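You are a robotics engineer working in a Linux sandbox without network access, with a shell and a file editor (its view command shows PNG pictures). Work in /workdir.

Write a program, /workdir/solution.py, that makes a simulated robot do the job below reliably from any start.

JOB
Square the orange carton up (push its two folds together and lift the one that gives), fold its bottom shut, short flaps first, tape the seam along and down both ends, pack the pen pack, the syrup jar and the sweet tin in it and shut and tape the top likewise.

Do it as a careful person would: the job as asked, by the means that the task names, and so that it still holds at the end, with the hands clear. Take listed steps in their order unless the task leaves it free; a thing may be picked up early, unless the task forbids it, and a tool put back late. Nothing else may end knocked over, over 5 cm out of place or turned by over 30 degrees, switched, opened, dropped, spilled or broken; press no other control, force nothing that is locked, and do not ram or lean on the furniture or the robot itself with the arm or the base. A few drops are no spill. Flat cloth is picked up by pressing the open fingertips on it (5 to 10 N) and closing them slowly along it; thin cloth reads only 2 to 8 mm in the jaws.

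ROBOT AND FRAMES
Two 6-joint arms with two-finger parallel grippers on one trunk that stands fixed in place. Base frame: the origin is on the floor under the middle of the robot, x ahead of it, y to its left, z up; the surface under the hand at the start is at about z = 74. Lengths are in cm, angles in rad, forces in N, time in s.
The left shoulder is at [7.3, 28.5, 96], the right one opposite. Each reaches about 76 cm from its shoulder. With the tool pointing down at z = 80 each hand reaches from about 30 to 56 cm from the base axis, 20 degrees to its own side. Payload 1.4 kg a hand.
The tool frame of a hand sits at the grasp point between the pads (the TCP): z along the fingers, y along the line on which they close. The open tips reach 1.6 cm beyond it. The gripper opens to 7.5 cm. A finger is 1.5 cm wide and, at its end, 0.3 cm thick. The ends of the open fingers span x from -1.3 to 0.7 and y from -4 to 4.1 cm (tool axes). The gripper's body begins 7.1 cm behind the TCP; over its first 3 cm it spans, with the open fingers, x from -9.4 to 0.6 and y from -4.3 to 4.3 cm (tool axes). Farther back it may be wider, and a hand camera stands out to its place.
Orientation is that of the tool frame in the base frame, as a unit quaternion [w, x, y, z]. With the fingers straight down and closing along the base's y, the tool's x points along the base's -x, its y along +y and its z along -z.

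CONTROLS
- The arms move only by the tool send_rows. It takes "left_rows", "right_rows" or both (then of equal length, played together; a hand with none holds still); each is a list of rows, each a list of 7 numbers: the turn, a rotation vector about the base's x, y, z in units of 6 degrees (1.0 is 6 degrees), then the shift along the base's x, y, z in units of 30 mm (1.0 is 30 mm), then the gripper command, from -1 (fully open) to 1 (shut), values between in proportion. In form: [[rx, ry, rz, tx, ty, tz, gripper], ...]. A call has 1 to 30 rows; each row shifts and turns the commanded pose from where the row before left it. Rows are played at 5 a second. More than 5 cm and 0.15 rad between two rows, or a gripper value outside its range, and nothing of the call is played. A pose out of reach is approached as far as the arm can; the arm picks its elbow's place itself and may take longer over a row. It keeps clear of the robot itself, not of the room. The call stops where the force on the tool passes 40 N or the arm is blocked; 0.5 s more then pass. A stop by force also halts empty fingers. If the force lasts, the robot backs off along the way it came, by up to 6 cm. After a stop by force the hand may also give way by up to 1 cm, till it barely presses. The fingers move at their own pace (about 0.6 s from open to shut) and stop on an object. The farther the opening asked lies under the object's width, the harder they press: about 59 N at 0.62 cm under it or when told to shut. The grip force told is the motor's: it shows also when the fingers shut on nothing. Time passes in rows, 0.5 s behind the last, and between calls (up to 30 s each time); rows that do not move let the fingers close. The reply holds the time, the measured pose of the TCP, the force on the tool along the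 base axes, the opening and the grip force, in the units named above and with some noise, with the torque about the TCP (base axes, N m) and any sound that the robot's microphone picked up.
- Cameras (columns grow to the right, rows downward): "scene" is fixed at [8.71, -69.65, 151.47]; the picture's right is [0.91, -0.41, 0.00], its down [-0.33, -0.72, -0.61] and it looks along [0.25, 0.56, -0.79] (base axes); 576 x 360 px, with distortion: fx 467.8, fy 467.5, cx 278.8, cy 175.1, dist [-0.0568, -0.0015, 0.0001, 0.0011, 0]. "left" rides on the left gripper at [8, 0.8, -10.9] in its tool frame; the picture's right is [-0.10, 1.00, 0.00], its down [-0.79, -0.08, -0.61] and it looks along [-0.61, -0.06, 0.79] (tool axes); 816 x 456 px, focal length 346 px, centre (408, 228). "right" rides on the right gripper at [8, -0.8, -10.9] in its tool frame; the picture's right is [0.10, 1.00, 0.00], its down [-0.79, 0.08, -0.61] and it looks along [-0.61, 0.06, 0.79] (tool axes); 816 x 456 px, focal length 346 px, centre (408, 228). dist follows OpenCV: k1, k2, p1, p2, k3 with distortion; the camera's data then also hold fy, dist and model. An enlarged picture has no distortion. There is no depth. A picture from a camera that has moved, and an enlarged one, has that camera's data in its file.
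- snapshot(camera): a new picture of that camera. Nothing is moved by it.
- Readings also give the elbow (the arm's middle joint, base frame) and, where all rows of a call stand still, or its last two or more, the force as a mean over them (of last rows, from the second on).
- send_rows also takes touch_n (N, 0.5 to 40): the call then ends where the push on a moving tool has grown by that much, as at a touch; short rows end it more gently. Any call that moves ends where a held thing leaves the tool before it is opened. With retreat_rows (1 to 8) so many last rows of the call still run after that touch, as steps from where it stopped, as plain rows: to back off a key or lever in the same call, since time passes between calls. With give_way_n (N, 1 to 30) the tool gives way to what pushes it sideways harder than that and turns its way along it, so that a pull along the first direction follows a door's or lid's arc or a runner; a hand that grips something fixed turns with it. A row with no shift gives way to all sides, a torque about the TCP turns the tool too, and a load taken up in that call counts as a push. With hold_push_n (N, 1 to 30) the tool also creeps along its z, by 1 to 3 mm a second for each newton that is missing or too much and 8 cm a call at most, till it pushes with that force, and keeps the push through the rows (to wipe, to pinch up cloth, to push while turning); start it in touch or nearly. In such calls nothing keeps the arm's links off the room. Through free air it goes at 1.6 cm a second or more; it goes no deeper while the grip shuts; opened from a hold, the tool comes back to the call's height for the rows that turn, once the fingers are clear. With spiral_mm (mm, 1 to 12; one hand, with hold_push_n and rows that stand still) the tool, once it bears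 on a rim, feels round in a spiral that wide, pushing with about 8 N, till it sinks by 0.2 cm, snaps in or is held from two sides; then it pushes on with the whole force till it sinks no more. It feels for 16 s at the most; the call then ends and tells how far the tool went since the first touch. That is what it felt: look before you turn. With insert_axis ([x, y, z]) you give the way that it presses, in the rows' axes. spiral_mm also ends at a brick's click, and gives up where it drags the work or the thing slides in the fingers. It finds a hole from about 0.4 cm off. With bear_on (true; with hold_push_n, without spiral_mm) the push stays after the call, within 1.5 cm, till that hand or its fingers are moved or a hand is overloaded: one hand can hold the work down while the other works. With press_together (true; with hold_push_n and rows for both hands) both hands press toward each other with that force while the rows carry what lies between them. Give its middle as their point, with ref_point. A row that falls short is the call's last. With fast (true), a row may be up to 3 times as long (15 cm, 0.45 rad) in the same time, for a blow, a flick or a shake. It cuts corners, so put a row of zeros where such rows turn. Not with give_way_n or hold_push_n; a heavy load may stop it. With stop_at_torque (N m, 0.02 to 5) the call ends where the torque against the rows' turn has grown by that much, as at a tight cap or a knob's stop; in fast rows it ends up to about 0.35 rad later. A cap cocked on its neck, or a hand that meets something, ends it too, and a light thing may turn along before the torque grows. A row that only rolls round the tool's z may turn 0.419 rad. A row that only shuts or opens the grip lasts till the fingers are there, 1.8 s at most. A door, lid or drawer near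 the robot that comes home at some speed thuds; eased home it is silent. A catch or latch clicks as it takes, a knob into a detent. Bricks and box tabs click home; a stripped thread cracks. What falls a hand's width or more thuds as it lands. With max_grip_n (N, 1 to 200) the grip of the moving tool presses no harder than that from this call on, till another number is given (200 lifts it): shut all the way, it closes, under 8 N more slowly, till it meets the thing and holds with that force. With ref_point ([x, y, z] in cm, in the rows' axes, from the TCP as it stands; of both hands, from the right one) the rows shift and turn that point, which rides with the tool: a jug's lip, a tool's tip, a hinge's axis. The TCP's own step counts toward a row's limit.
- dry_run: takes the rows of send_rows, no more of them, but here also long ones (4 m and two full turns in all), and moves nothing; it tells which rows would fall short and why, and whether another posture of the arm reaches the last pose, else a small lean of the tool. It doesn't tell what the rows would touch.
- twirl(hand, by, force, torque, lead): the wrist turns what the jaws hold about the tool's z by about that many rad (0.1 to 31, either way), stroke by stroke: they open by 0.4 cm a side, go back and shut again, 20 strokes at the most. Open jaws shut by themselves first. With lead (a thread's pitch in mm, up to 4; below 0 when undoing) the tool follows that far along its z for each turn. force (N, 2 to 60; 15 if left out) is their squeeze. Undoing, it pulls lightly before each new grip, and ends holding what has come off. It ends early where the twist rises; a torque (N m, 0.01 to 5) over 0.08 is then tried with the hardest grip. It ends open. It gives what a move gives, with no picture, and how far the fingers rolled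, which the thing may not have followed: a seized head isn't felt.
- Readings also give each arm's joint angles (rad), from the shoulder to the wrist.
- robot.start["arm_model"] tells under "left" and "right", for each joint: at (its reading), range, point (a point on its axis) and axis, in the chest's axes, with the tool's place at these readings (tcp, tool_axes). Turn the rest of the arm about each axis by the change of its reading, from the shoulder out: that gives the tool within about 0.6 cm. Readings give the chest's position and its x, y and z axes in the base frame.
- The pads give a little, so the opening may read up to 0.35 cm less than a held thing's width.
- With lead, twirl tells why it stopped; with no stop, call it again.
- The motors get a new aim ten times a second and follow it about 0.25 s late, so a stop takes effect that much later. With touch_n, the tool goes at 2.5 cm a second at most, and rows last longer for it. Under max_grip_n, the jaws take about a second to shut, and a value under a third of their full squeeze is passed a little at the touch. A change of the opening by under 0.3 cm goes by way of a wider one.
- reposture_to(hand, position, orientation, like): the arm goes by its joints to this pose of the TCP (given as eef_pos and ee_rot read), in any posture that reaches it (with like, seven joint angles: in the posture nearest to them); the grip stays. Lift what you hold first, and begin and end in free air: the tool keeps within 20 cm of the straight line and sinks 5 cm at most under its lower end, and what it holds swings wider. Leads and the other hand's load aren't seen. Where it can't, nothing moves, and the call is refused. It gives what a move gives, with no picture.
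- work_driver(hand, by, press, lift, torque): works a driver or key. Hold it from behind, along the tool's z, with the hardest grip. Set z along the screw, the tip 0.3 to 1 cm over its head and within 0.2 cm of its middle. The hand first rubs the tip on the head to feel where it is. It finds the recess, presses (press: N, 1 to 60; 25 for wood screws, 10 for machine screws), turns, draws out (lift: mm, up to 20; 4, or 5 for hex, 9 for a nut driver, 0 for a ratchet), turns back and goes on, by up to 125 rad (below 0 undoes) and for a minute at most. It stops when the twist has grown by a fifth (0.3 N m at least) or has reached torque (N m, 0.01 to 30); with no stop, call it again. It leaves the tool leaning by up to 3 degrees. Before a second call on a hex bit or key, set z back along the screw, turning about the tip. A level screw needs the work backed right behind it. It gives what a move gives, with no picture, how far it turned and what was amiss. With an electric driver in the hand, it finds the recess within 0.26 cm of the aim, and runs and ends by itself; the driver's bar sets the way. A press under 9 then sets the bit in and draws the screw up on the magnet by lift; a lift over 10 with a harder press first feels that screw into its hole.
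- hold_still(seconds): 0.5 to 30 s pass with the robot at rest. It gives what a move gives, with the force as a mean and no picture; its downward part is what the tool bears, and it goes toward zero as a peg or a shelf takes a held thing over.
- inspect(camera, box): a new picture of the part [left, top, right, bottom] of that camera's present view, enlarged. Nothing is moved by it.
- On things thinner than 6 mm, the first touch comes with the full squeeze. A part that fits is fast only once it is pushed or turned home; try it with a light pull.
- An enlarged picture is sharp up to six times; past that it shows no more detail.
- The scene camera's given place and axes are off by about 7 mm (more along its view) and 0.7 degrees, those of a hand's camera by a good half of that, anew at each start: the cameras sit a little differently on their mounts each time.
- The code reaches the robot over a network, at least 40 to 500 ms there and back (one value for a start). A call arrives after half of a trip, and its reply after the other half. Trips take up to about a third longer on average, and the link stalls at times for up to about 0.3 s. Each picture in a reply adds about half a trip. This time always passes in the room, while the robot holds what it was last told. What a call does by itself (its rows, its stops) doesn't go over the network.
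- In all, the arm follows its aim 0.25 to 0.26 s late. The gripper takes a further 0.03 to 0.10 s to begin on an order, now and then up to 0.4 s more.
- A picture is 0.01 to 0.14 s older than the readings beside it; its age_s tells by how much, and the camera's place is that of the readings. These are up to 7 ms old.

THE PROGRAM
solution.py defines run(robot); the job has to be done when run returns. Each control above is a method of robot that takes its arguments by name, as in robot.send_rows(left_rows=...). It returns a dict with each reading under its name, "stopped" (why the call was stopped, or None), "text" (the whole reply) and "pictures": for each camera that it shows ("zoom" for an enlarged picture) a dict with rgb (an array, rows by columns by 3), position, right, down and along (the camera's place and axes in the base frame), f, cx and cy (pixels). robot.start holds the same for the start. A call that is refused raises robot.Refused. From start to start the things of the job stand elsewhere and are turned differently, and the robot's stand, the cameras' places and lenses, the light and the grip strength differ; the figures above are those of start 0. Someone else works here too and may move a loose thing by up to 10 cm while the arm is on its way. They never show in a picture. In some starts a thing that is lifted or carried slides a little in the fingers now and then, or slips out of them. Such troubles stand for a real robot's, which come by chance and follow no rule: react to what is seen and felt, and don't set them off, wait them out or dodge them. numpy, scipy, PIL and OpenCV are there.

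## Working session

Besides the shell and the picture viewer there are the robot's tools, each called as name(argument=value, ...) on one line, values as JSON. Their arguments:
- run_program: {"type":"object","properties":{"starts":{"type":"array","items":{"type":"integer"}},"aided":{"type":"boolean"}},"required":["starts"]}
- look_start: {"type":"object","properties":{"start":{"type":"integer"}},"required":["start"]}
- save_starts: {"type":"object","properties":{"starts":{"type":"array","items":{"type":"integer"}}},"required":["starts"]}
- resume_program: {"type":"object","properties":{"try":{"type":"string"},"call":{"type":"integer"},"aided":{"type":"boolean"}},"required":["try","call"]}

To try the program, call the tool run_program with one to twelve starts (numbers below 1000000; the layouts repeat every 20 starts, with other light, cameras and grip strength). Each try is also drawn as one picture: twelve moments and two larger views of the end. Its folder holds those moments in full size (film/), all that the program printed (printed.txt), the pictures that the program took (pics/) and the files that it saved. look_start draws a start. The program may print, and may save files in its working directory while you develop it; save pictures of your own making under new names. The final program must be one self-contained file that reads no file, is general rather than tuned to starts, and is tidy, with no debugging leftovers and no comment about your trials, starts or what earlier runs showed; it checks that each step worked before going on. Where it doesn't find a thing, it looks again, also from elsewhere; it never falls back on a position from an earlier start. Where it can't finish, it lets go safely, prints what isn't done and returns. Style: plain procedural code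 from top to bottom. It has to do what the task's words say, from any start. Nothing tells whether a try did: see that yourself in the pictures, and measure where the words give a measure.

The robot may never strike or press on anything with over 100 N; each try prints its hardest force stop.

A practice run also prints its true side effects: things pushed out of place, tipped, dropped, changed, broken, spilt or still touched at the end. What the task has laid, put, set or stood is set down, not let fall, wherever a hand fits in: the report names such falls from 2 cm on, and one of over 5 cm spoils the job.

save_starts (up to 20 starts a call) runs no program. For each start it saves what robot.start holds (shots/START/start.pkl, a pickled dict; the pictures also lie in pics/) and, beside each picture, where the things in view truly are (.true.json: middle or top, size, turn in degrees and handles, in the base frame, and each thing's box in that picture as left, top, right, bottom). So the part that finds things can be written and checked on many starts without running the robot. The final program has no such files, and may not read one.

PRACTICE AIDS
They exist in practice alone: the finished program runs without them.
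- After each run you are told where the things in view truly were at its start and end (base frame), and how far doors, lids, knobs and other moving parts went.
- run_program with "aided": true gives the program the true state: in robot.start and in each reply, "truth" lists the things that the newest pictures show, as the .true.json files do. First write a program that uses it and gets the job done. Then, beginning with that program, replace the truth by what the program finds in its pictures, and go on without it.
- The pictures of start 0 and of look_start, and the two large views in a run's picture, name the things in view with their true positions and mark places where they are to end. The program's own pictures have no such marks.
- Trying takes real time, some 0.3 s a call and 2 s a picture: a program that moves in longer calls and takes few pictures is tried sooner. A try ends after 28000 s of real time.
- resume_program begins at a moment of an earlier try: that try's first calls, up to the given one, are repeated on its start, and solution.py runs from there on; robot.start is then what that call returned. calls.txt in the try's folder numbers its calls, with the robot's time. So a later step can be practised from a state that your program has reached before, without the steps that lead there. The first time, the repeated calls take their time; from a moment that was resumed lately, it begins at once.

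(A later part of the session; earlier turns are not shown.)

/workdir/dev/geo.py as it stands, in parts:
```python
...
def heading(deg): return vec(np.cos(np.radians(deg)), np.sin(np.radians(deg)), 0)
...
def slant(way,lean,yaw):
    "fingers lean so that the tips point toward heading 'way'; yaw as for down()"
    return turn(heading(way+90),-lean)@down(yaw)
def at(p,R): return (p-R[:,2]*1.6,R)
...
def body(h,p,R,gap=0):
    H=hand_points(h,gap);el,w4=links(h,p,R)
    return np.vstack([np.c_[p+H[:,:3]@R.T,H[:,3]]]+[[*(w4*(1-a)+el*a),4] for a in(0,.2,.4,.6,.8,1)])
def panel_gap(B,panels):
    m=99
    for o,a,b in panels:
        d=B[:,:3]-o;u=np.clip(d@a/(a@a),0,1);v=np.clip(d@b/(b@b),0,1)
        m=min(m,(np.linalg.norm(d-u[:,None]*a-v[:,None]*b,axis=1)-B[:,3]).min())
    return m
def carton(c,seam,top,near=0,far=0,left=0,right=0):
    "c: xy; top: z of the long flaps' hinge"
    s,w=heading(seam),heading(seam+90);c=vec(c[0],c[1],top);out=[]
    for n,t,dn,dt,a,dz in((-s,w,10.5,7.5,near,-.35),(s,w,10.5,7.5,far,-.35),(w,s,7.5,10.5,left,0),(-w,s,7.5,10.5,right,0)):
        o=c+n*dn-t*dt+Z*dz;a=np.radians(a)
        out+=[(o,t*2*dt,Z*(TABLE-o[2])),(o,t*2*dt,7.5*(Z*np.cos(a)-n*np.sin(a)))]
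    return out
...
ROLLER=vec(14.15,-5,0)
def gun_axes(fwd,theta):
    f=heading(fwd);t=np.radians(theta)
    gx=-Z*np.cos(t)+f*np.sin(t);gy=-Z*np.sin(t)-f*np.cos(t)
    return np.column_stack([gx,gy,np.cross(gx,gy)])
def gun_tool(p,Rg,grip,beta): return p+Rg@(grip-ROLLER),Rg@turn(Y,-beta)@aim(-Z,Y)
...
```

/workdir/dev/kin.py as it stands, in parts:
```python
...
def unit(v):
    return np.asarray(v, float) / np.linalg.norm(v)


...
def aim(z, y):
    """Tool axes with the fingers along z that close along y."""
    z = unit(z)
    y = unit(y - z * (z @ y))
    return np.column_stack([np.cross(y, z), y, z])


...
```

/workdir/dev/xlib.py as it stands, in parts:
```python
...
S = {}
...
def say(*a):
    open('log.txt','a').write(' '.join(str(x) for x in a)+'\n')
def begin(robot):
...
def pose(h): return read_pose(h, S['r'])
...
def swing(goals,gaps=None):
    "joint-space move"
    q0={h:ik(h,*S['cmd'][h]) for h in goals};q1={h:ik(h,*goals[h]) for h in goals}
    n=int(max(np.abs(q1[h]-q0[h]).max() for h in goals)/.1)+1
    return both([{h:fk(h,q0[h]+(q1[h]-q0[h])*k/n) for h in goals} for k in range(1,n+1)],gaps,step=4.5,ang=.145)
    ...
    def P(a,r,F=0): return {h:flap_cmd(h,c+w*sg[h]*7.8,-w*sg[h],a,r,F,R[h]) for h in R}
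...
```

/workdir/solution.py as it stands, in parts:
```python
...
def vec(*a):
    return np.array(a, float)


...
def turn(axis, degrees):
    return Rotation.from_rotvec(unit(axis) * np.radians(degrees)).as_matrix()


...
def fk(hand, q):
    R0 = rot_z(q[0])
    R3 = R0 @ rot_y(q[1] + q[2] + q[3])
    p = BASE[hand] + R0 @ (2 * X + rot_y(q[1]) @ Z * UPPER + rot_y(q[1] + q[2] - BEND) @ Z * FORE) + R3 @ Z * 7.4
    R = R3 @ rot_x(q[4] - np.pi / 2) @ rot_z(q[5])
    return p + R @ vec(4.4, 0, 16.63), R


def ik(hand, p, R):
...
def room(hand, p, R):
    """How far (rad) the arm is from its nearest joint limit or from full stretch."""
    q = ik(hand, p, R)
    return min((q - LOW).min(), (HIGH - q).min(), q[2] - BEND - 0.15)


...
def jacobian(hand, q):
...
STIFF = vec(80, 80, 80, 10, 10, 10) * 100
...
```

View /workdir/v/b.png

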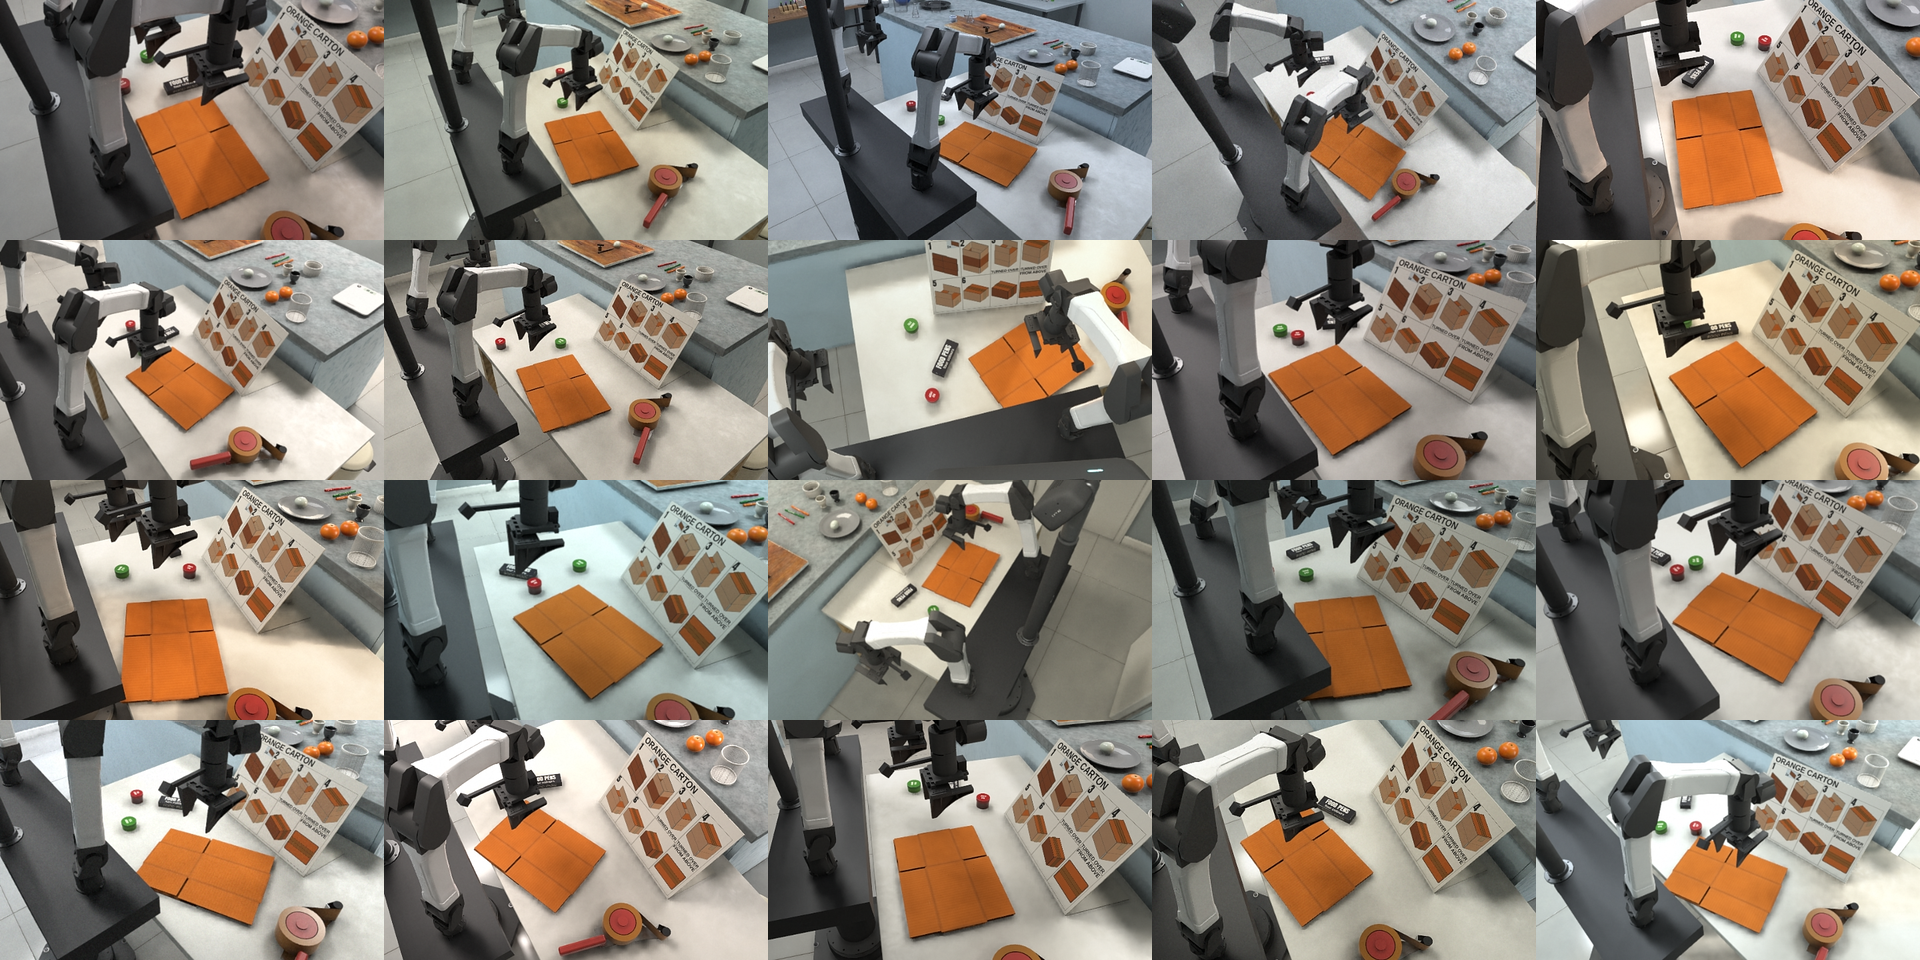

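```bash
cd /workdir && for r in 021 022 024 031 037 038; do echo "#### $r"; sed -n '/^def run(robot)/,$p' runs/${r}_start18/solution.py; done; cat > dev/s5.py <<'E'
from geo import *
import itertools
GRIP=vec(-5.5,-2,0)
def loaded(hand,p,R,loads):
    q=ik(hand,p,R);W=np.zeros(6)
    for f,a in loads: W+=np.r_[f,np.cross(a-p,f)]
    return q+jacobian(hand,q).T@W/STIFF
def ev(c,seam,beta,thn):
    s=heading(seam);m=9;wx=99;pl=99;ck=99;worst=None
    for top in(93.1,85.8):
        for a,z,th,fs,fz in[(13.5,-5,-8,0,0),(11.7,-5,-8,-3,0),(13.5,3,-8,0,0),(7,1.2,-8,0,-3),(0,1.2,-25,0,-3),(-10,1.2,thn,0,-3),(-13,0,thn,0,0),(-11.7,-5,thn,3,0),(-13,-6,-10,0,0)]:
            p0=c+Z*(top+z)+s*a;Rg=gun_axes(180+seam,th);p,R=gun_tool(p0,Rg,GRIP,beta);R=R@turn(Z,180)
            r=room('right',p,R)
            if r<m:m=r;worst=(a,z,top)
            q=loaded('right',p,R,[(Z*4.3,p0+Rg@(vec(2.5,-.3,0)-ROLLER)),(s*fs+Z*fz,p0)]);P,Q=fk('right',q)
            wx=min(wx,(P+Q@vec(-4.6,0,-17.4))[0],(p+R@vec(-4.6,0,-17.4))[0])
            B=body('right',p,R,2.2);pl=min(pl,panel_gap(B,[(vec(-10,-45,92),X*25,Y*90),(vec(-10,-45,88),X*25,Y*90)]));ck=min(ck,panel_gap(B,carton(c,seam,top,90,90,90,90)))
    return np.array([m,wx,pl,ck]),worst
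for beta in(0,12,25):
  for seam in(0,-10,-20,-30):
    print(beta,seam,*[ev(vec(40,cy,0),seam,beta,-48)[0] for cy in(-6,0,6)])
E
cd dev && python3 s5.py
```

```text
#### 021
def run(robot):
    begin(robot)
    T=S['truth'];c=T['orange carton'];u=heading(c['yaw']);C=np.array(c['centre']);C[2]=74
    yaw=c['yaw']+90;v=heading(yaw)
    lf=C-u*10.5;rf=C+u*25.5
    RL=turn(v,-40)@down(yaw);RR=turn(v,40)@down(yaw)
    tr=lambda p,F=0:bearing('right',p-RR[:,2]*1.6,RR,-u*F*.6-Z*F*.4-Z*2,p)
    tl=lambda p,F=0:bearing('left',p-RL[:,2]*1.6,RL,u*F,p)
    def both(a,b,F=0,step=1):
        return follow({'left':route('left',[tl(a,F)],gap=0,step=step,ang=step*.04),'right':route('right',[tr(b,F)],gap=.75,step=step,ang=step*.04)})
    both(lf-u*1.5+Z*5,rf+u*1+Z*5,step=3)
    both(lf-u*1.5-Z*.4,rf+u*1-Z*.2);state('down');z0=tip('left')[2];say(tip('left'),tip('right'))
    z=z0-74+.2
    for d in(1.3,1,.6):
        both(lf-u*d+Z*z,rf+u*1-Z*.2);say(tip('left')[2]-z0);z+=(z0+.1-tip('left')[2])*.8
    for F,dz in((0,0),(2,0),(4,0),(6,0),(6,1),(9,1),(12,1),(15,1),(18,1),(21,1),(24,1),(27,1),(30,1)):
        r=both(lf+u*.5+Z*(z+dz),rf+u*1-Z*.2,F,step=.5);state(f'F{F} {tip("left")[2]-z0:.2f}')
        if F==4: robot.inspect(camera='right',box=[340,140,476,216]);robot.inspect(camera='left',box=[340,140,476,216]);S['n']+=2
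        if T['left wall']['now']>4 or r['stopped']:break
    snap('right');snap('left')
#### 022
def run(robot):
    begin(robot)
    T=S['truth'];u=heading(-76);yaw=14;v=heading(yaw)
    RL=turn(v,-40)@down(yaw);RR=turn(v,40)@down(yaw)
    pr=tip('right')-Z*.2;pl=tip('left');B=pl+u*21;B[2]=74.6
    def arc(a,r): return B+r*(-u*np.cos(np.radians(a))+Z*np.sin(np.radians(a)))
    def both(a,F,shift=0,step=.7,r=21,press=1,tl=40):
        p=arc(a,r);d=unit(pr-p);s=-u*shift
        follow({'right':route('right',[bearing('right',*at(pr+s+Z*(1-press)*.8,RR),press*(-u*F*.6-Z*F*.4-Z*2),pr+s)],step=step),'left':route('left',[bearing('left',*at(p+s,turn(v,-tl)@down(yaw)),d*F,p+s)],step=step)});state(f'a{a} F{F} lw{T["left wall"]["now"]}')
    for a,F in((10,7),(10,9),(10,11),(10,13),(10,15),(10,18),(20,14),(30,10),(45,8),(60,6),(75,4)): both(a,F)
    both(75,3,press=0);both(75,3,14,press=0,step=1);both(90,4,14,press=0);both(105,4,14,press=0);snap()
    by('right',u*22+Z*8);state('away')
    for a in(120,135,145,130,110,90,75):
        p=arc(a,21);d=unit(pr-p);p=p-u*14
        go('left',*bearing('left',*at(p,turn(v,-45)@down(yaw)),d*3,p),step=1);state(f'a{a} lw{T["left wall"]["now"]}',['left'])
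    by('left',-u*4+Z*2);snap();state(f'lw{T["left wall"]["now"]}',['left']);robot.hold_still(seconds=5);S['n']+=1;snap();state(f'lw{T["left wall"]["now"]}',['left'])
#### 024
def run(robot):
    begin(robot)
    T=S['truth'];c=(np.array(T['orange carton']['centre'])+T['back wall']['centre'])/2;yaw=-77
    by('left',[0,5,0])
    clamp([(c,yaw,20,13,0)],step=3);clamp([(c,yaw,20,9,0)]);state('near')
    clamp([(c,yaw,20,7.85,0),(c,yaw,20,7.85,6)],step=.6,ang=.04);state(f'press lw{T["left wall"]["now"]}');snap()
    e=vec(38,-5,74+13.1)
    st=[]
    for k in range(0,11):
        a=np.radians(9*k);p=c+(e-c)*k/10;p[2]=74+1.5+10.85*np.cos(a)+13.1*np.sin(a);st.append((p,yaw+.2*k,20+9*k,7.85,6))
    clamp(st[:6]);state('half');snap();clamp(st[6:]);state('turned');snap()
    clamp([(e-Z*.3,-75,110,7.85,6)],step=.5);state('down')
    clamp([(e-Z*.3,-75,110,7.85,0),(e,-75,100,12,0)],step=.8);snap();state(f'free lw{T["left wall"]["now"]}')
    for k in T: say(k,T[k].get('centre'),T[k].get('now'))
#### 031
def run(robot):
    begin(robot);sync('left');sync('right');state('start')
    c=vec(38.85,-4.4,92.3);s=heading(14)
    R={'left':slant(-40,32,-100),'right':slant(30,45,110)};sg={'left':1,'right':-1}
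    def P(a,r,F=0): return {h:flap_cmd(h,c+s*sg[h]*10.6,-s*sg[h],a,r,F,R[h]) for h in R}
    g=P(-15,10);g['left']=(g['left'][0],slant(-40,42,-100))
    swing(g,{'left':0,'right':0});state('above')
    both([P(-28,6.5)])
    both([P(-5,6),P(10,6,2),P(30,6,3.5),P(50,6,4)],step=1);zoom(c,36);state(flaps())
    both([P(70,6,4),P(90,6,4)],step=1);zoom(c,36);state(flaps())
    both([P(60,6),P(30,6.5),P(10,9)],step=2)
    both([{'left':(S['cmd']['left'][0]+vec(-4,4,3),R['left'])},{'left':(vec(36,18,104),R['left'])}])
    zoom(c,36);state(flaps());h='right'
    for sg,l0,l1 in((-1,12,0),(1,30,15)):
        c,yaw=boxpose();s=heading(yaw);H=c+s*sg*10.5-Z*.35;n=-s*sg
        swing({h:at(H+n*3.5+Z*8.5,slant(yaw,l0,yaw))})
        both([{h:push(h,H+n*x+Z*z,slant(yaw,l,yaw),-Z*F)} for x,z,F,l in((3.5,4,2,l0),(4.5,0,6,l1),(3.8,-3,6,l1),(3.2,-6.3,5,l1))],step=1);zoom(c,36);state(flaps(),[h])
        both([{h:push(h,H+n*x+Z*z,slant(yaw,l,yaw),-Z*F)} for x,z,F,l in((6,-3,0,l1),(7,1,0,l1),(7,9,0,l0))],step=2);snap();state(flaps(),[h])
    zoom(c,36)
#### 037
def run(robot):
    begin(robot)
    snap();c,yaw=boxpose();w=heading(yaw+90);sg={'left':1,'right':-1}
    R={'left':slant(yaw-70,42,yaw),'right':slant(yaw+55,45,yaw-20)}
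    def P(h,a,r,F=0): return {h:flap_cmd(h,c+w*sg[h]*7.8,-w*sg[h],a,r,F,R[h])}
    def stop(h,d,F=0): return {h:push(h,c+w*sg[h]*(7.9+d)-Z*1.5,R[h],-w*sg[h]*F)}
    swing(P('left',-30,8)|P('right',-20,11),{'left':0,'right':0})
    both([stop('left',2)|P('right',-50,10)])
    c=c-w*3.5
    both([stop('left',0)|P('right',-25,7)],step=1);snap();state(flaps())
    both([stop('left',0,F*np.cos(np.radians(a)))|P('right',a,r,F) for a,r,F in((-5,6.2,0),(3,6.2,5),(25,6.2,6),(45,6,6),(70,6,7),(90,6,9))],step=1);snap();state(flaps())
    both([stop('left',2)|P('right',60,6),P('left',-50,7)|P('right',30,6),P('left',-20,9)|P('right',0,9)],step=2)
    swing({'right':AWAY['right']},{'right':7.5});zoom(c,36);state(flaps(),[])
    swing({'right':(vec(47,-46,88),slant(0,35,0))});snap('right')
    getgun(vec(40.1,-46.3,76.9),9,35)
    swing({'right':gun_cmd(vec(50,-22,92),gun_axes(190,-45),GRIP,35),'left':(vec(42,-2,105),slant(-80,100,-80))});snap('left');zoom(vec(46,-22,96),30);snap('right');state()
#### 038
def run(robot):
    begin(robot);snap();c,yaw=boxpose();c=c-Z*5;u=yaw-90
    swing({h:clamp_pose(h,c+Z*12,u,90,12,0) for h in BASE},{'left':0,'right':6})
    c1=vec(37,5,c[2])
    clamp([(c,u,90,11,0),(c,u,90,7.9,3),(c+Z,u,90,7.9,4),((c+c1)/2+Z,-90,90,7.9,4),(c1+Z,-105,90,7.9,4),(c1,-105,90,7.9,3),(c1,-105,90,11,0),(c1+Z*10,-105,90,12,0)])
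    swing({'right':AWAY['right']},{'right':7.5});snap();state(flaps());say(boxpose())
    h='right';Rg=turn(Z,9);r0=vec(40.1,-46.3,76.9)+Rg@ROLLER
    p,R=gun_tool(r0,Rg,GRIP,25)
    swing({h:(p+Z*8,R)});go(h,p,R,step=1.5);go(h,gap=0);go(h)
    R1=turn(Z,42);r1=vec(35,-50,76.9)+R1@(ROLLER-GRIP)
    both([{h:gun_cmd(r+Z*z,R,GRIP,25)} for r,z,R in((r0,0,Rg),(r0,3,Rg),(r1,3,R1),(r1,0,R1))]+[{h:gun_tool(r1,R1,GRIP,25)}],step=1.5)
    go(h,gap=7.5);by(h,Z*9);p,R=fgun(r1,R1,wt=0)
    swing({h:(p+Z*9,R)});snap('right');say(S['truth']['red tape gun']);go(h,p,R,step=1.5);go(h,gap=0);go(h)
    both([{h:fgun(r1+Z*z,R1)} for z in(0,3,12)],step=2)
    snap();c,yaw=boxpose();s=heading(yaw)
    swing({h:fgun(c+s*15+Z*6,gun_axes(yaw+180,-8))});snap();state();say(S['truth']['red tape gun']);a,Rg,F=fgun_now();say(a,a-Rg@ROLLER,F)
    h='left';R=slant(yaw,30,yaw)
    swing({h:at(c-s*5+Z*9,R)},{h:7.5});snap('left')
    follow({h:[(*push(h,c-s*5+Z*z,R,-Z*F),1-g/3.75) for z,F,g in((7,0,7.5),(5,0,7.5),(4,2,7.5),(3.5,5,6.8),(3,8,6.2),(2,10,5.5),(1,12,5),(.3,14,5),(.3,18,5),(.3,18,5))]});snap('left');zoom(c,40);state(flaps())
0 0 [-0.21 10.68  0.58  5.26] [-0.09 10.86  0.58  5.26] [ 0.12 10.92  0.58  5.26]
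0 -10 [-0.15  8.33  0.58  5.26] [0.06 8.37 0.58 5.26] [0.16 8.38 0.58 5.26]
0 -20 [0.02 6.77 0.58 5.26] [0.15 6.77 0.58 5.26] [0.24 6.77 0.58 5.26]
0 -30 [0.15 6.16 0.58 5.26] [0.23 6.16 0.58 5.26] [0.34 6.16 0.58 5.26]
12 0 [-0.37  8.23  1.58  8.08] [-0.04  8.31  1.58  8.08] [-0.51  8.33  1.58  8.08]
12 -10 [-0.02  6.04  1.58  8.08] [0.16 6.05 1.58 8.08] [0.38 6.05 1.58 8.08]
12 -20 [0.16 4.77 0.77 8.08] [0.37 4.77 0.77 8.08] [0.59 4.77 0.77 8.08]
12 -30 [0.37 4.56 0.32 8.08] [0.57 4.56 0.32 8.08] [0.7  4.56 0.32 8.08]
25 0 [-0.96  5.82  2.59 11.09] [-0.98  5.82  2.59 11.09] [-1.07  5.82  2.59 11.09]
25 -10 [-0.47  3.93  1.45 11.09] [-0.53  3.93  1.45 11.09] [-0.72  3.93  1.45 11.09]
25 -20 [ 0.35  3.14  1.2  11.09] [ 0.42  3.14  1.2  11.09] [ 0.22  3.15  1.2  11.09]
25 -30 [ 0.58  3.48  1.2  11.09] [ 0.68  3.48  1.2  11.09] [ 0.59  3.48  1.2  11.09]
```

```bash
cd /workdir
cat > dev/s6.py <<'E'
from geo import *
import itertools
def axes(h,n,s,phi,gam,piv):
    if h=='right': return aim(n*np.sin(np.radians(piv))-Z*np.cos(np.radians(piv)),-n)
    d=s*np.cos(np.radians(phi))-Z*np.sin(np.radians(phi))
    z=n*np.sin(np.radians(gam))+d*np.cos(np.radians(gam));x=unit(n-z*(n@z))
    return np.column_stack([x,np.cross(z,x),z])
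plate=[(vec(-10,-45,92),X*25,Y*90),(vec(-10,-45,88),X*25,Y*90),(vec(0,-80,74),X*90,Y*160)]
for c,seam in(((40,4),-22),((39,-3),-10),((39,0),-15)):
  s,w=heading(seam),heading(seam+90);out=[]
  for gam,phi0,flip in itertools.product(range(40,91,10),range(-180,180,10),(0,180)):
    m=9;k=9
    for t,z in((0,84),(0,88),(30,90),(60,90),(90,88),(90,83)):
        R=axes('left',-w,s,phi0+t,gam,0)@turn(Z,flip);p=vec(*c,z)+w*7.9;P=at(p,R)
        m=min(m,room('left',*P),room('left',P[0]+w*4,R))
        if m<0:break
        k=min(k,panel_gap(body('left',*P,6),plate+[(p-s*14-Z*14,s*28,Z*28)]))
    out.append((m,k,gam,phi0,flip))
  print(c,seam)
  for o in sorted([o for o in out if o[1]>.3])[::-1][:6]: print('  ',np.array(o))
  print('  pivot',[(piv,y,round(min(room('right',*at(vec(*c,z)-w*d,slant(seam+90,piv,seam+y))) for z in(83,90) for d in(7.9,12)),2)) for piv in(45,57) for y in(0,45,90)])
E
cd dev; python3 s6.py | sed 's/np.float64//g'
```

```text
(40, 4) -22
   [ -0.01   9.    50.    70.   180.  ]
   [-0.01  2.75 70.   50.    0.  ]
   [-0.01  3.35 70.   30.    0.  ]
   [ -0.02   9.    50.   100.     0.  ]
   [ -0.02   9.    50.    30.   180.  ]
   [-0.03  9.   60.    0.    0.  ]
  pivot [(45, 0, (0.68)), (45, 45, (0.72)), (45, 90, (0.66)), (57, 0, (0.55)), (57, 45, (0.55)), (57, 90, (0.48))]
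(39, -3) -10
   [ 0.23  3.25 60.   20.    0.  ]
   [ 0.22  2.03 70.   20.    0.  ]
   [ 0.15  2.63 50.   20.    0.  ]
   [ 0.12  1.78 70.   30.    0.  ]
   [ 0.1   3.25 60.   30.    0.  ]
   [ 0.09  2.48 70.   10.    0.  ]
  pivot [(45, 0, (0.78)), (45, 45, (0.79)), (45, 90, (0.78)), (57, 0, (0.56)), (57, 45, (0.58)), (57, 90, (0.59))]
(39, 0) -15
   [ 0.14  3.25 60.   10.    0.  ]
   [ 0.07  2.48 70.   10.    0.  ]
   [ 0.03  2.63 50.   20.    0.  ]
   [ 0.01  3.25 60.   20.    0.  ]
   [-0.  9. 50. 10.  0.]
   [-0.01  9.   80.   80.    0.  ]
  pivot [(45, 0, (0.78)), (45, 45, (0.78)), (45, 90, (0.69)), (57, 0, (0.63)), (57, 45, (0.66)), (57, 90, (0.55))]
```

```bash
cd /workdir && cat > dev/s6.py <<'E'
from geo import *
import itertools
def axes(n,s,phi,gam):
    d=s*np.cos(np.radians(phi))-Z*np.sin(np.radians(phi));g=np.radians(gam)
    z=n*np.sin(g)+d*np.cos(g);x=n*np.cos(g)-d*np.sin(g)
    return np.column_stack([x,np.cross(z,x),z])
plate=[(vec(-10,-45,92),X*25,Y*90),(vec(-10,-45,88),X*25,Y*90),(vec(0,-80,74),X*90,Y*160)]
print(np.arange(-90,271,30))
for c,seam in(((40,4),-22),((40,-3),-20),((40,-3),-5)):
  s,w=heading(seam),heading(seam+90)
  for h,n in(('left',-w),('right',w)):
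   for z in(83.5,91):
    row=[]
    for phi in range(-90,271,30):
      best=(-9,0)
      for gam in range(50,126,5):
        R=axes(n,s,phi,gam);p=vec(*c,z)-n*7.9;P=at(p,R);m=min(room(h,*P),room(h,P[0]-n*3,R))
        if m>best[0] and panel_gap(body(h,*P,6),plate)>1: best=(m,gam)
      row.append('%5.2f/%3d'%best if best[0]>0 else '    -    ')
    print(c,seam,h[0],z,*row)
E
cd dev; python3 s6.py
```

```text
[-90 -60 -30   0  30  60  90 120 150 180 210 240 270]
(40, 4) -22 l 83.5  0.02/125     -         -         -      0.34/ 50  0.56/ 50  0.24/ 50     -         -         -         -         -      0.02/125
(40, 4) -22 l 91     -         -         -      0.09/ 55  0.34/ 50  0.56/ 50  0.03/ 50     -         -         -         -         -         -    
(40, 4) -22 r 83.5  0.54/125  0.58/125  0.28/110     -         -         -         -         -         -         -         -      0.30/125  0.54/125
(40, 4) -22 r 91  0.69/125  0.58/125  0.33/105  0.05/115  0.07/ 60     -         -         -         -         -      0.20/125  0.43/125  0.69/125
(40, -3) -20 l 83.5  0.33/125     -         -      0.07/ 70  0.48/ 50  0.58/ 50  0.49/ 50     -         -         -      0.36/125  0.31/125  0.33/125
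(40, -3) -20 l 91  0.22/125     -         -      0.16/ 65  0.48/ 50  0.58/ 50  0.28/ 50     -         -         -      0.36/125  0.31/125  0.22/125
(40, -3) -20 r 83.5  0.53/125  0.49/125  0.27/125     -         -         -         -         -         -         -         -      0.19/125  0.53/125
(40, -3) -20 r 91  0.69/125  0.49/125  0.22/120     -      0.09/ 60     -         -         -         -         -      0.03/125  0.34/125  0.69/125
(40, -3) -5 l 83.5  0.60/125  0.34/115     -         -      0.35/ 65  0.30/ 60  0.28/ 55  0.30/ 50  0.04/ 80     -      0.21/125  0.64/125  0.60/125
(40, -3) -5 l 91  0.60/125  0.22/110     -      0.11/ 80  0.38/ 60  0.30/ 60  0.28/ 55  0.28/ 65     -         -      0.42/110  0.71/125  0.60/125
(40, -3) -5 r 83.5  0.61/125  0.46/125  0.06/100     -      0.15/ 70  0.28/ 60  0.24/ 55  0.28/ 50  0.15/ 75     -         -      0.43/115  0.61/125
(40, -3) -5 r 91  0.61/125  0.32/115  0.02/ 95  0.00/ 85  0.37/ 60  0.28/ 60  0.24/ 55  0.28/ 55  0.01/ 75     -      0.27/105  0.55/125  0.61/125
```

```bash
cd /workdir && cat dev/camerr.py | head -50; ./mk <<'E'
def run(robot):
    begin(robot);rng=np.random.default_rng(1)
    for k in range(14):
        g={}
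        for h,sg in(('left',1),('right',-1)):
            while 1:
                P=(vec(rng.uniform(28,46),sg*rng.uniform(14,34),rng.uniform(88,102)),slant(rng.uniform(-50,50),rng.uniform(0,45),rng.uniform(-60,60)))
                if room(h,*P)>.3 and (P[0]-P[1][:,2]*17)[0]>24 and sg*(P[0]-P[1][:,2]*17)[1]>14:break
            g[h]=P
        q0={h:ik(h,*S['cmd'][h]) for h in g};swing(g)
        for h in g:
            q1=ik(h,*S['cmd'][h]);say(h,*np.round(np.r_[q1,q1-q0[h],q1-ik(h,*pose(h))],4))
E
```

```text
import json,pickle,numpy as np
from scipy.spatial.transform import Rotation as Ro
from scipy.optimize import least_squares
np.set_printoptions(precision=2,suppress=True,linewidth=150)
def corners(t,yaw):
    n=t['name'];c=np.array(t['centre'])
    u=np.array([np.cos(yaw),np.sin(yaw),0]);v=np.array([-np.sin(yaw),np.cos(yaw),0]);z=np.array([0,0,1.])
    if n=='orange carton back wall': s=(21,11.1,.3)
    elif n=='orange carton left wall': s=(15,10.4,.3)
    elif 'back' in n and 'flap' in n: s=(20.4,7.5,.3)
    elif 'left' in n and 'flap' in n: s=(14.2,7.5,.3)
    elif n=='pen pack':
        y=np.radians(t['yaw']);u=np.array([np.cos(y),np.sin(y),0]);v=np.array([-np.sin(y),np.cos(y),0]);s=t['size']
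    else: return None
    return np.array([c+a*u*s[0]/2+b*v*s[1]/2+d*z*s[2]/2 for a in(-1,1) for b in(-1,1) for d in(-1,1)])
for s in range(20):
    d=pickle.load(open(f'shots/{s}/start.pkl','rb'))
    for c in ['scene','right']:
        T=json.load(open(f'shots/{s}/pics/000_{c}.true.json'))['things'];p=d['pictures'][c]
        yaw=np.radians([t for t in T if t['name']=='orange carton inside'][0]['yaw'])
        H,W=p['rgb'].shape[:2]
        R0=np.array([p['right'],p['down'],p['along']])
        def res(x):
            R=Ro.from_rotvec(np.radians(x[:3])).as_matrix()@R0;o=[]
            for t in T:
                C=corners(t,yaw) if 'box' in t else None
                if C is None: continue
                q=(C-p['position']-x[3:])@R.T;q=q[:,:2]/q[:,2:]
                if 'dist' in p: r2=(q**2).sum(1,keepdims=True);q=q*(1+p['dist'][0]*r2+p['dist'][1]*r2**2)
                q=q*p['f']+[p['cx'],p['cy']]
                b=np.r_[q.min(0),q.max(0)];B=np.array(t['box'])
                if B[0]>0 and B[1]>0 and B[2]<W and B[3]<H: o+=list(b-B)
            return np.r_[o,x[3:]/1.0,x[:3]/4]
        r=least_squares(res,np.zeros(6),loss='soft_l1')
        print(s,c,r.x,len(r.fun)-6,np.median(abs(r.fun)).round(2),np.median(abs(res(np.zeros(6)))).round(1),p['f'],p['cx'],p['cy'],p.get('dist','')[:2])
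```

run_program(starts=[18,3,7,12], aided=true)

```text
start 18: the program ran to its end; ended at 36 s after 14 calls; force stops 0; side effects: none; picture: runs/045_start18/film.png
truly, at the start (base frame, cm): orange carton middle [33.8, -3.1, 74.2], turned -76.0 degrees; pen pack middle [52.5, 2.1, 75.1], turned -57.0 degrees; orange carton inside top [29.0, -4.3, 81.8], turned -76.0 degrees; syrup jar middle [55.7, 31.8, 75.9], turned -92.0 degrees; sweet tin middle [44.6, 18.7, 75.4], turned 117.0 degrees; orange carton back wall middle [37.5, -17.7, 75.1], turned to 178.0 degrees (shut 90.0, open 0.0); orange carton back bottom flap middle [28.4, -20.0, 75.1], turned to 0.0 degrees (shut 90.0, open 0.0); orange carton front bottom flap middle [24.7, -5.4, 74.2], turned to 0.0 degrees (shut 90.0, open 0.0); orange carton left wall middle [33.1, -0.2, 74.8], turned to 2.0 degrees (shut 90.0, open 0.0); orange carton left bottom flap middle [24.3, -2.4, 74.8], turned to 0.0 degrees (shut 90.0, open 0.0); orange carton right wall middle [38.2, -20.6, 74.4], turned to 2.0 degrees (shut 90.0, open 0.0); orange carton right bottom flap middle [29.5, -22.8, 74.4], turned to -0.0 degrees (shut 90.0, open 0.0); orange carton back top flap middle [46.6, -15.4, 75.1], turned to 0.0 degrees (shut 90.0, open 0.0); orange carton front top flap middle [42.9, -0.8, 74.2], turned to 0.0 degrees (shut 90.0, open 0.0); orange carton left top flap middle [41.8, 2.0, 74.8], turned to 0.0 degrees (shut 90.0, open 0.0); orange carton right top flap middle [46.9, -18.4, 74.4], turned to -0.0 degrees (shut 90.0, open 0.0)
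truly, at the end (base frame, cm): orange carton middle [33.8, -3.1, 74.2], turned -76.0 degrees; pen pack middle [52.5, 2.1, 75.1], turned -57.0 degrees; orange carton inside top [29.0, -4.3, 81.8], turned -76.0 degrees; syrup jar middle [55.7, 31.8, 75.9], turned -92.0 degrees; sweet tin middle [44.6, 18.7, 75.4], turned 117.0 degrees; orange carton back bottom flap middle [28.4, -20.0, 75.1], turned to 0.0 degrees (shut 90.0, open 0.0); orange carton right bottom flap middle [29.5, -22.8, 74.4], turned to -0.0 degrees (shut 90.0, open 0.0); orange carton back wall middle [37.5, -17.7, 75.1], turned to 178.0 degrees (shut 90.0, open 0.0); orange carton right wall middle [38.2, -20.6, 74.4], turned to 2.0 degrees (shut 90.0, open 0.0); orange carton front bottom flap middle [24.7, -5.4, 74.2], turned to 0.0 degrees (shut 90.0, open 0.0); orange carton left bottom flap middle [24.3, -2.4, 74.8], turned to 0.0 degrees (shut 90.0, open 0.0); orange carton back top flap middle [46.6, -15.4, 75.1], turned to 0.0 degrees (shut 90.0, open 0.0); orange carton left wall middle [33.1, -0.2, 74.8], turned to 2.0 degrees (shut 90.0, open 0.0); orange carton right top flap middle [46.9, -18.4, 74.4], turned to -0.0 degrees (shut 90.0, open 0.0); orange carton front top flap middle [42.9, -0.8, 74.2], turned to 0.0 degrees (shut 90.0, open 0.0); orange carton left top flap middle [41.8, 2.0, 74.8], turned to 0.0 degrees (shut 90.0, open 0.0)
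truly, parts that move: orange carton back wall turns from 90 (shut) to 0 (open) degrees: 178 at the start, 178 to 178 on the way, 178 at the end; orange carton back bottom flap turns from 90 (shut) to 0 (open) degrees: 0 at the start, 0 to 0 on the way, 0 at the end; orange carton front bottom flap turns from 90 (shut) to 0 (open) degrees: 0 at the start, 0 to 0 on the way, 0 at the end; orange carton left wall turns from 90 (shut) to 0 (open) degrees: 2 at the start, 2 to 2 on the way, 2 at the end; orange carton left bottom flap turns from 90 (shut) to 0 (open) degrees: 0 at the start, 0 to 0 on the way, 0 at the end; orange carton right wall turns from 90 (shut) to 0 (open) degrees: 2 at the start, 2 to 2 on the way, 2 at the end; orange carton right bottom flap turns from 90 (shut) to 0 (open) degrees: -0 at the start, -0 to -0 on the way, -0 at the end; orange carton back top flap turns from 90 (shut) to 0 (open) degrees: 0 at the start, 0 to 0 on the way, 0 at the end

start 3: the program ran to its end; ended at 37 s after 14 calls; force stops 0; side effects: none; picture: runs/045_start3/film.png
truly, at the start (base frame, cm): orange carton middle [36.3, -14.2, 74.2], turned -74.0 degrees; pen pack middle [55.1, 28.9, 75.1], turned -26.0 degrees; orange carton inside top [31.6, -15.6, 81.8], turned -74.0 degrees; syrup jar middle [38.4, 11.5, 75.9], turned 105.0 degrees; sweet tin middle [37.2, 2.0, 75.4], turned 91.0 degrees; orange carton left wall middle [35.5, -11.3, 74.8], turned to 2.0 degrees (shut 90.0, open 0.0); orange carton left bottom flap middle [26.9, -13.9, 74.8], turned to 0.0 degrees (shut 90.0, open 0.0); orange carton front bottom flap middle [27.3, -16.9, 74.2], turned to 0.0 degrees (shut 90.0, open 0.0); orange carton back wall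 middle [40.6, -28.6, 75.1], turned to 178.0 degrees (shut 90.0, open 0.0); orange carton left top flap middle [44.1, -8.8, 74.8], turned to 0.0 degrees (shut 90.0, open 0.0); orange carton front top flap middle [45.3, -11.6, 74.2], turned to 0.0 degrees (shut 90.0, open 0.0); orange carton back bottom flap middle [31.6, -31.2, 75.1], turned to 0.0 degrees (shut 90.0, open 0.0); orange carton back top flap middle [49.6, -25.9, 75.1], turned to 0.0 degrees (shut 90.0, open 0.0); red tape gun middle [42.0, -46.2, 76.9], turned 2.0 degrees; leaflet middle [67.8, -12.1, 87.3], turned -94.0 degrees
truly, at the end (base frame, cm): orange carton middle [36.3, -14.2, 74.2], turned -74.0 degrees; pen pack middle [55.1, 28.9, 75.1], turned -26.0 degrees; orange carton inside top [31.6, -15.6, 81.8], turned -74.0 degrees; syrup jar middle [38.4, 11.5, 75.9], turned 105.0 degrees; sweet tin middle [37.2, 2.0, 75.4], turned 91.0 degrees; orange carton left bottom flap middle [26.9, -13.9, 74.8], turned to 0.0 degrees (shut 90.0, open 0.0); orange carton front bottom flap middle [27.3, -16.9, 74.2], turned to 0.0 degrees (shut 90.0, open 0.0); orange carton left wall middle [35.5, -11.3, 74.8], turned to 2.0 degrees (shut 90.0, open 0.0); orange carton back bottom flap middle [31.6, -31.2, 75.1], turned to 0.0 degrees (shut 90.0, open 0.0); orange carton back wall middle [40.6, -28.6, 75.1], turned to 178.0 degrees (shut 90.0, open 0.0); orange carton left top flap middle [44.1, -8.8, 74.8], turned to 0.0 degrees (shut 90.0, open 0.0); orange carton front top flap middle [45.3, -11.6, 74.2], turned to 0.0 degrees (shut 90.0, open 0.0); orange carton back top flap middle [49.6, -25.9, 75.1], turned to 0.0 degrees (shut 90.0, open 0.0); red tape gun middle [42.0, -46.2, 76.9], turned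 2.0 degrees; leaflet middle [67.8, -12.1, 87.3], turned -94.0 degrees
truly, parts that move: orange carton left wall turns from 90 (shut) to 0 (open) degrees: 2 at the start, 2 to 2 on the way, 2 at the end; orange carton left bottom flap turns from 90 (shut) to 0 (open) degrees: 0 at the start, 0 to 0 on the way, 0 at the end; orange carton front bottom flap turns from 90 (shut) to 0 (open) degrees: 0 at the start, 0 to 0 on the way, 0 at the end; orange carton back wall turns from 90 (shut) to 0 (open) degrees: 178 at the start, 178 to 178 on the way, 178 at the end; orange carton left top flap turns from 90 (shut) to 0 (open) degrees: 0 at the start, 0 to 0 on the way, 0 at the end; orange carton front top flap turns from 90 (shut) to 0 (open) degrees: 0 at the start, 0 to 0 on the way, 0 at the end; orange carton back bottom flap turns from 90 (shut) to 0 (open) degrees: 0 at the start, 0 to 0 on the way, 0 at the end; orange carton back top flap turns from 90 (shut) to 0 (open) degrees: 0 at the start, 0 to 0 on the way, 0 at the end

start 7: the program ran to its end; ended at 36 s after 14 calls; force stops 0; side effects: none; picture: runs/045_start7/film.png
truly, at the start (base frame, cm): orange carton middle [28.5, -22.1, 74.2], turned -70.0 degrees; pen pack middle [39.1, -0.4, 75.1], turned -37.0 degrees; orange carton inside top [23.8, -23.8, 81.8], turned -70.0 degrees; syrup jar middle [26.9, 6.9, 75.9], turned 147.0 degrees; sweet tin middle [53.7, 8.9, 75.4], turned 131.0 degrees; orange carton left wall middle [27.5, -19.3, 74.8], turned to 2.0 degrees (shut 90.0, open 0.0); orange carton back wall middle [33.6, -36.2, 75.1], turned to 178.0 degrees (shut 90.0, open 0.0); orange carton front bottom flap middle [19.7, -25.4, 74.2], turned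 to 0.0 degrees (shut 90.0, open 0.0); orange carton left bottom flap middle [19.0, -22.4, 74.8], turned to 0.0 degrees (shut 90.0, open 0.0); orange carton back bottom flap middle [24.8, -39.4, 75.1], turned to 0.0 degrees (shut 90.0, open 0.0); orange carton front top flap middle [37.3, -18.9, 74.2], turned to 0.0 degrees (shut 90.0, open 0.0); orange carton left top flap middle [35.9, -16.2, 74.8], turned to 0.0 degrees (shut 90.0, open 0.0); orange carton back top flap middle [42.4, -33.0, 75.1], turned to 0.0 degrees (shut 90.0, open 0.0); leaflet middle [63.9, -21.9, 87.3], turned -97.0 degrees
truly, at the end (base frame, cm): orange carton middle [28.5, -22.1, 74.2], turned -70.0 degrees; pen pack middle [39.1, -0.4, 75.1], turned -37.0 degrees; orange carton inside top [23.8, -23.8, 81.8], turned -70.0 degrees; syrup jar middle [26.9, 6.9, 75.9], turned 147.0 degrees; sweet tin middle [53.7, 8.9, 75.4], turned 131.0 degrees; orange carton left wall middle [27.5, -19.3, 74.8], turned to 2.0 degrees (shut 90.0, open 0.0); orange carton left top flap middle [35.9, -16.2, 74.8], turned to 0.0 degrees (shut 90.0, open 0.0); orange carton left bottom flap middle [19.0, -22.4, 74.8], turned to 0.0 degrees (shut 90.0, open 0.0); orange carton front top flap middle [37.3, -18.9, 74.2], turned to 0.0 degrees (shut 90.0, open 0.0); orange carton front bottom flap middle [19.7, -25.4, 74.2], turned to 0.0 degrees (shut 90.0, open 0.0); orange carton back wall middle [33.6, -36.2, 75.1], turned to 178.0 degrees (shut 90.0, open 0.0); orange carton back top flap middle [42.4, -33.0, 75.1], turned to 0.0 degrees (shut 90.0, open 0.0); orange carton back bottom flap middle [24.8, -39.4, 75.1], turned to 0.0 degrees (shut 90.0, open 0.0); leaflet middle [63.9, -21.9, 87.3], turned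 -97.0 degrees
truly, parts that move: orange carton left wall turns from 90 (shut) to 0 (open) degrees: 2 at the start, 2 to 2 on the way, 2 at the end; orange carton back wall turns from 90 (shut) to 0 (open) degrees: 178 at the start, 178 to 178 on the way, 178 at the end; orange carton front bottom flap turns from 90 (shut) to 0 (open) degrees: 0 at the start, 0 to 0 on the way, 0 at the end; orange carton left bottom flap turns from 90 (shut) to 0 (open) degrees: 0 at the start, 0 to 0 on the way, 0 at the end; orange carton back bottom flap turns from 90 (shut) to 0 (open) degrees: 0 at the start, 0 to 0 on the way, 0 at the end; orange carton front top flap turns from 90 (shut) to 0 (open) degrees: 0 at the start, 0 to 0 on the way, 0 at the end; orange carton left top flap turns from 90 (shut) to 0 (open) degrees: 0 at the start, 0 to 0 on the way, 0 at the end; orange carton back top flap turns from 90 (shut) to 0 (open) degrees: 0 at the start, 0 to 0 on the way, 0 at the end

start 12: the program ran to its end; ended at 36 s after 14 calls; force stops 0; side effects: none; picture: runs/045_start12/film.png
truly, at the start (base frame, cm): orange carton middle [38.5, -15.9, 74.2], turned -87.0 degrees; pen pack middle [54.8, 3.8, 75.1], turned 80.0 degrees; orange carton inside top [33.5, -16.2, 81.8], turned -87.0 degrees; syrup jar middle [29.9, 9.2, 75.9], turned 95.0 degrees; sweet tin middle [37.8, 4.5, 75.4], turned 136.0 degrees; orange carton back wall middle [39.2, -30.9, 75.1], turned to 178.0 degrees (shut 90.0, open 0.0); orange carton back bottom flap middle [29.9, -31.4, 75.1], turned to 0.0 degrees (shut 90.0, open 0.0); orange carton left wall middle [38.3, -12.9, 74.8], turned to 2.0 degrees (shut 90.0, open 0.0); orange carton front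 bottom flap middle [29.1, -16.4, 74.2], turned to 0.0 degrees (shut 90.0, open 0.0); orange carton left bottom flap middle [29.3, -13.4, 74.8], turned to 0.0 degrees (shut 90.0, open 0.0); orange carton back top flap middle [48.6, -30.4, 75.1], turned to 0.0 degrees (shut 90.0, open 0.0); orange carton front top flap middle [47.8, -15.5, 74.2], turned to 0.0 degrees (shut 90.0, open 0.0); orange carton left top flap middle [47.3, -12.5, 74.8], turned to 0.0 degrees (shut 90.0, open 0.0); leaflet middle [70.6, -27.7, 87.3], turned -91.0 degrees; red tape gun middle [50.9, -60.9, 76.9], turned 3.0 degrees
truly, at the end (base frame, cm): orange carton middle [38.5, -15.9, 74.2], turned -87.0 degrees; pen pack middle [54.8, 3.8, 75.1], turned 80.0 degrees; orange carton inside top [33.5, -16.2, 81.8], turned -87.0 degrees; syrup jar middle [29.9, 9.2, 75.9], turned 95.0 degrees; sweet tin middle [37.8, 4.5, 75.4], turned 136.0 degrees; orange carton left bottom flap middle [29.3, -13.4, 74.8], turned to 0.0 degrees (shut 90.0, open 0.0); orange carton front bottom flap middle [29.1, -16.4, 74.2], turned to 0.0 degrees (shut 90.0, open 0.0); orange carton left wall middle [38.3, -12.9, 74.8], turned to 2.0 degrees (shut 90.0, open 0.0); orange carton back bottom flap middle [29.9, -31.4, 75.1], turned to 0.0 degrees (shut 90.0, open 0.0); orange carton back wall middle [39.2, -30.9, 75.1], turned to 178.0 degrees (shut 90.0, open 0.0); orange carton left top flap middle [47.3, -12.5, 74.8], turned to 0.0 degrees (shut 90.0, open 0.0); orange carton front top flap middle [47.8, -15.5, 74.2], turned to 0.0 degrees (shut 90.0, open 0.0); orange carton back top flap middle [48.6, -30.4, 75.1], turned to 0.0 degrees (shut 90.0, open 0.0); leaflet middle [70.6, -27.7, 87.3], turned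 -91.0 degrees
truly, parts that move: orange carton back wall turns from 90 (shut) to 0 (open) degrees: 178 at the start, 178 to 178 on the way, 178 at the end; orange carton back bottom flap turns from 90 (shut) to 0 (open) degrees: 0 at the start, 0 to 0 on the way, 0 at the end; orange carton left wall turns from 90 (shut) to 0 (open) degrees: 2 at the start, 2 to 2 on the way, 2 at the end; orange carton front bottom flap turns from 90 (shut) to 0 (open) degrees: 0 at the start, 0 to 0 on the way, 0 at the end; orange carton left bottom flap turns from 90 (shut) to 0 (open) degrees: 0 at the start, 0 to 0 on the way, 0 at the end; orange carton back top flap turns from 90 (shut) to 0 (open) degrees: 0 at the start, 0 to 0 on the way, 0 at the end; orange carton front top flap turns from 90 (shut) to 0 (open) degrees: 0 at the start, 0 to 0 on the way, 0 at the end; orange carton left top flap turns from 90 (shut) to 0 (open) degrees: 0 at the start, 0 to 0 on the way, 0 at the end
```

```bash
cd /workdir && python3 - <<'E'
import numpy as np
np.set_printoptions(precision=1,suppress=True,linewidth=200)
for s in(18,3,7,12):
  L=[l.split() for l in open(f'runs/045_start{s}/log.txt')]
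  for h in('left','right'):
    A=np.array([l[1:] for l in L if l[0]==h],float);o=[]
    for j in range(6):
        m=abs(A[:,6+j])>.06;M=np.c_[np.ones(m.sum()),np.sign(A[m,6+j])];x=np.linalg.lstsq(M,A[m,12+j],rcond=None)[0]
        o.append('%5.1f %5.1f ±%3.1f|'%(*x*1e3,np.std(M@x-A[m,12+j])*1e3))
    print('%2d'%s,h[0],*o)
E
```

```text
18 l   1.0   2.9 ±3.3|  -2.9   4.8 ±3.8|   2.4   4.5 ±5.8|  -2.4   4.3 ±4.4|   0.3   4.6 ±1.1|   0.5   5.5 ±5.2|
18 r   2.8   4.0 ±3.3|   0.9   6.4 ±2.3|  -1.4   4.7 ±3.0|   0.2   2.6 ±2.2|   0.5   4.9 ±4.1|   3.6   4.3 ±4.7|
 3 l  -0.3   2.2 ±3.2|   0.7   6.9 ±4.5|  -2.1   9.7 ±5.2|   1.5   6.3 ±3.9|   0.5   4.1 ±2.2|   1.1   6.1 ±3.0|
 3 r  -0.3   4.8 ±2.7|  -1.2   6.6 ±2.6|   0.5   6.2 ±5.3|  -1.2   3.9 ±3.8|  -0.2   5.5 ±2.1|  -1.8   5.9 ±4.0|
 7 l  -1.5   3.3 ±2.2|  -0.2   6.1 ±2.0|  -1.5   7.2 ±2.8|  -0.4   5.2 ±3.1|  -0.6   3.3 ±2.8|   0.2   4.8 ±3.2|
 7 r   0.8   3.1 ±1.5|   1.1   6.6 ±3.1|  -2.2   7.1 ±4.0|   1.0   4.4 ±4.4|  -0.5   2.6 ±2.9|   2.2   4.3 ±3.1|
12 l   0.7   3.2 ±1.8|  -1.7   6.9 ±2.7|   0.3   6.1 ±3.9|  -0.7   3.3 ±3.1|   2.4   4.4 ±2.6|  -0.1   5.0 ±2.4|
12 r  -0.1   2.7 ±2.5|  -0.9   5.1 ±2.6|  -2.1   6.2 ±3.5|  -1.5   3.5 ±4.2|  -0.3   3.8 ±2.2|  -2.3   4.1 ±2.7|
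```

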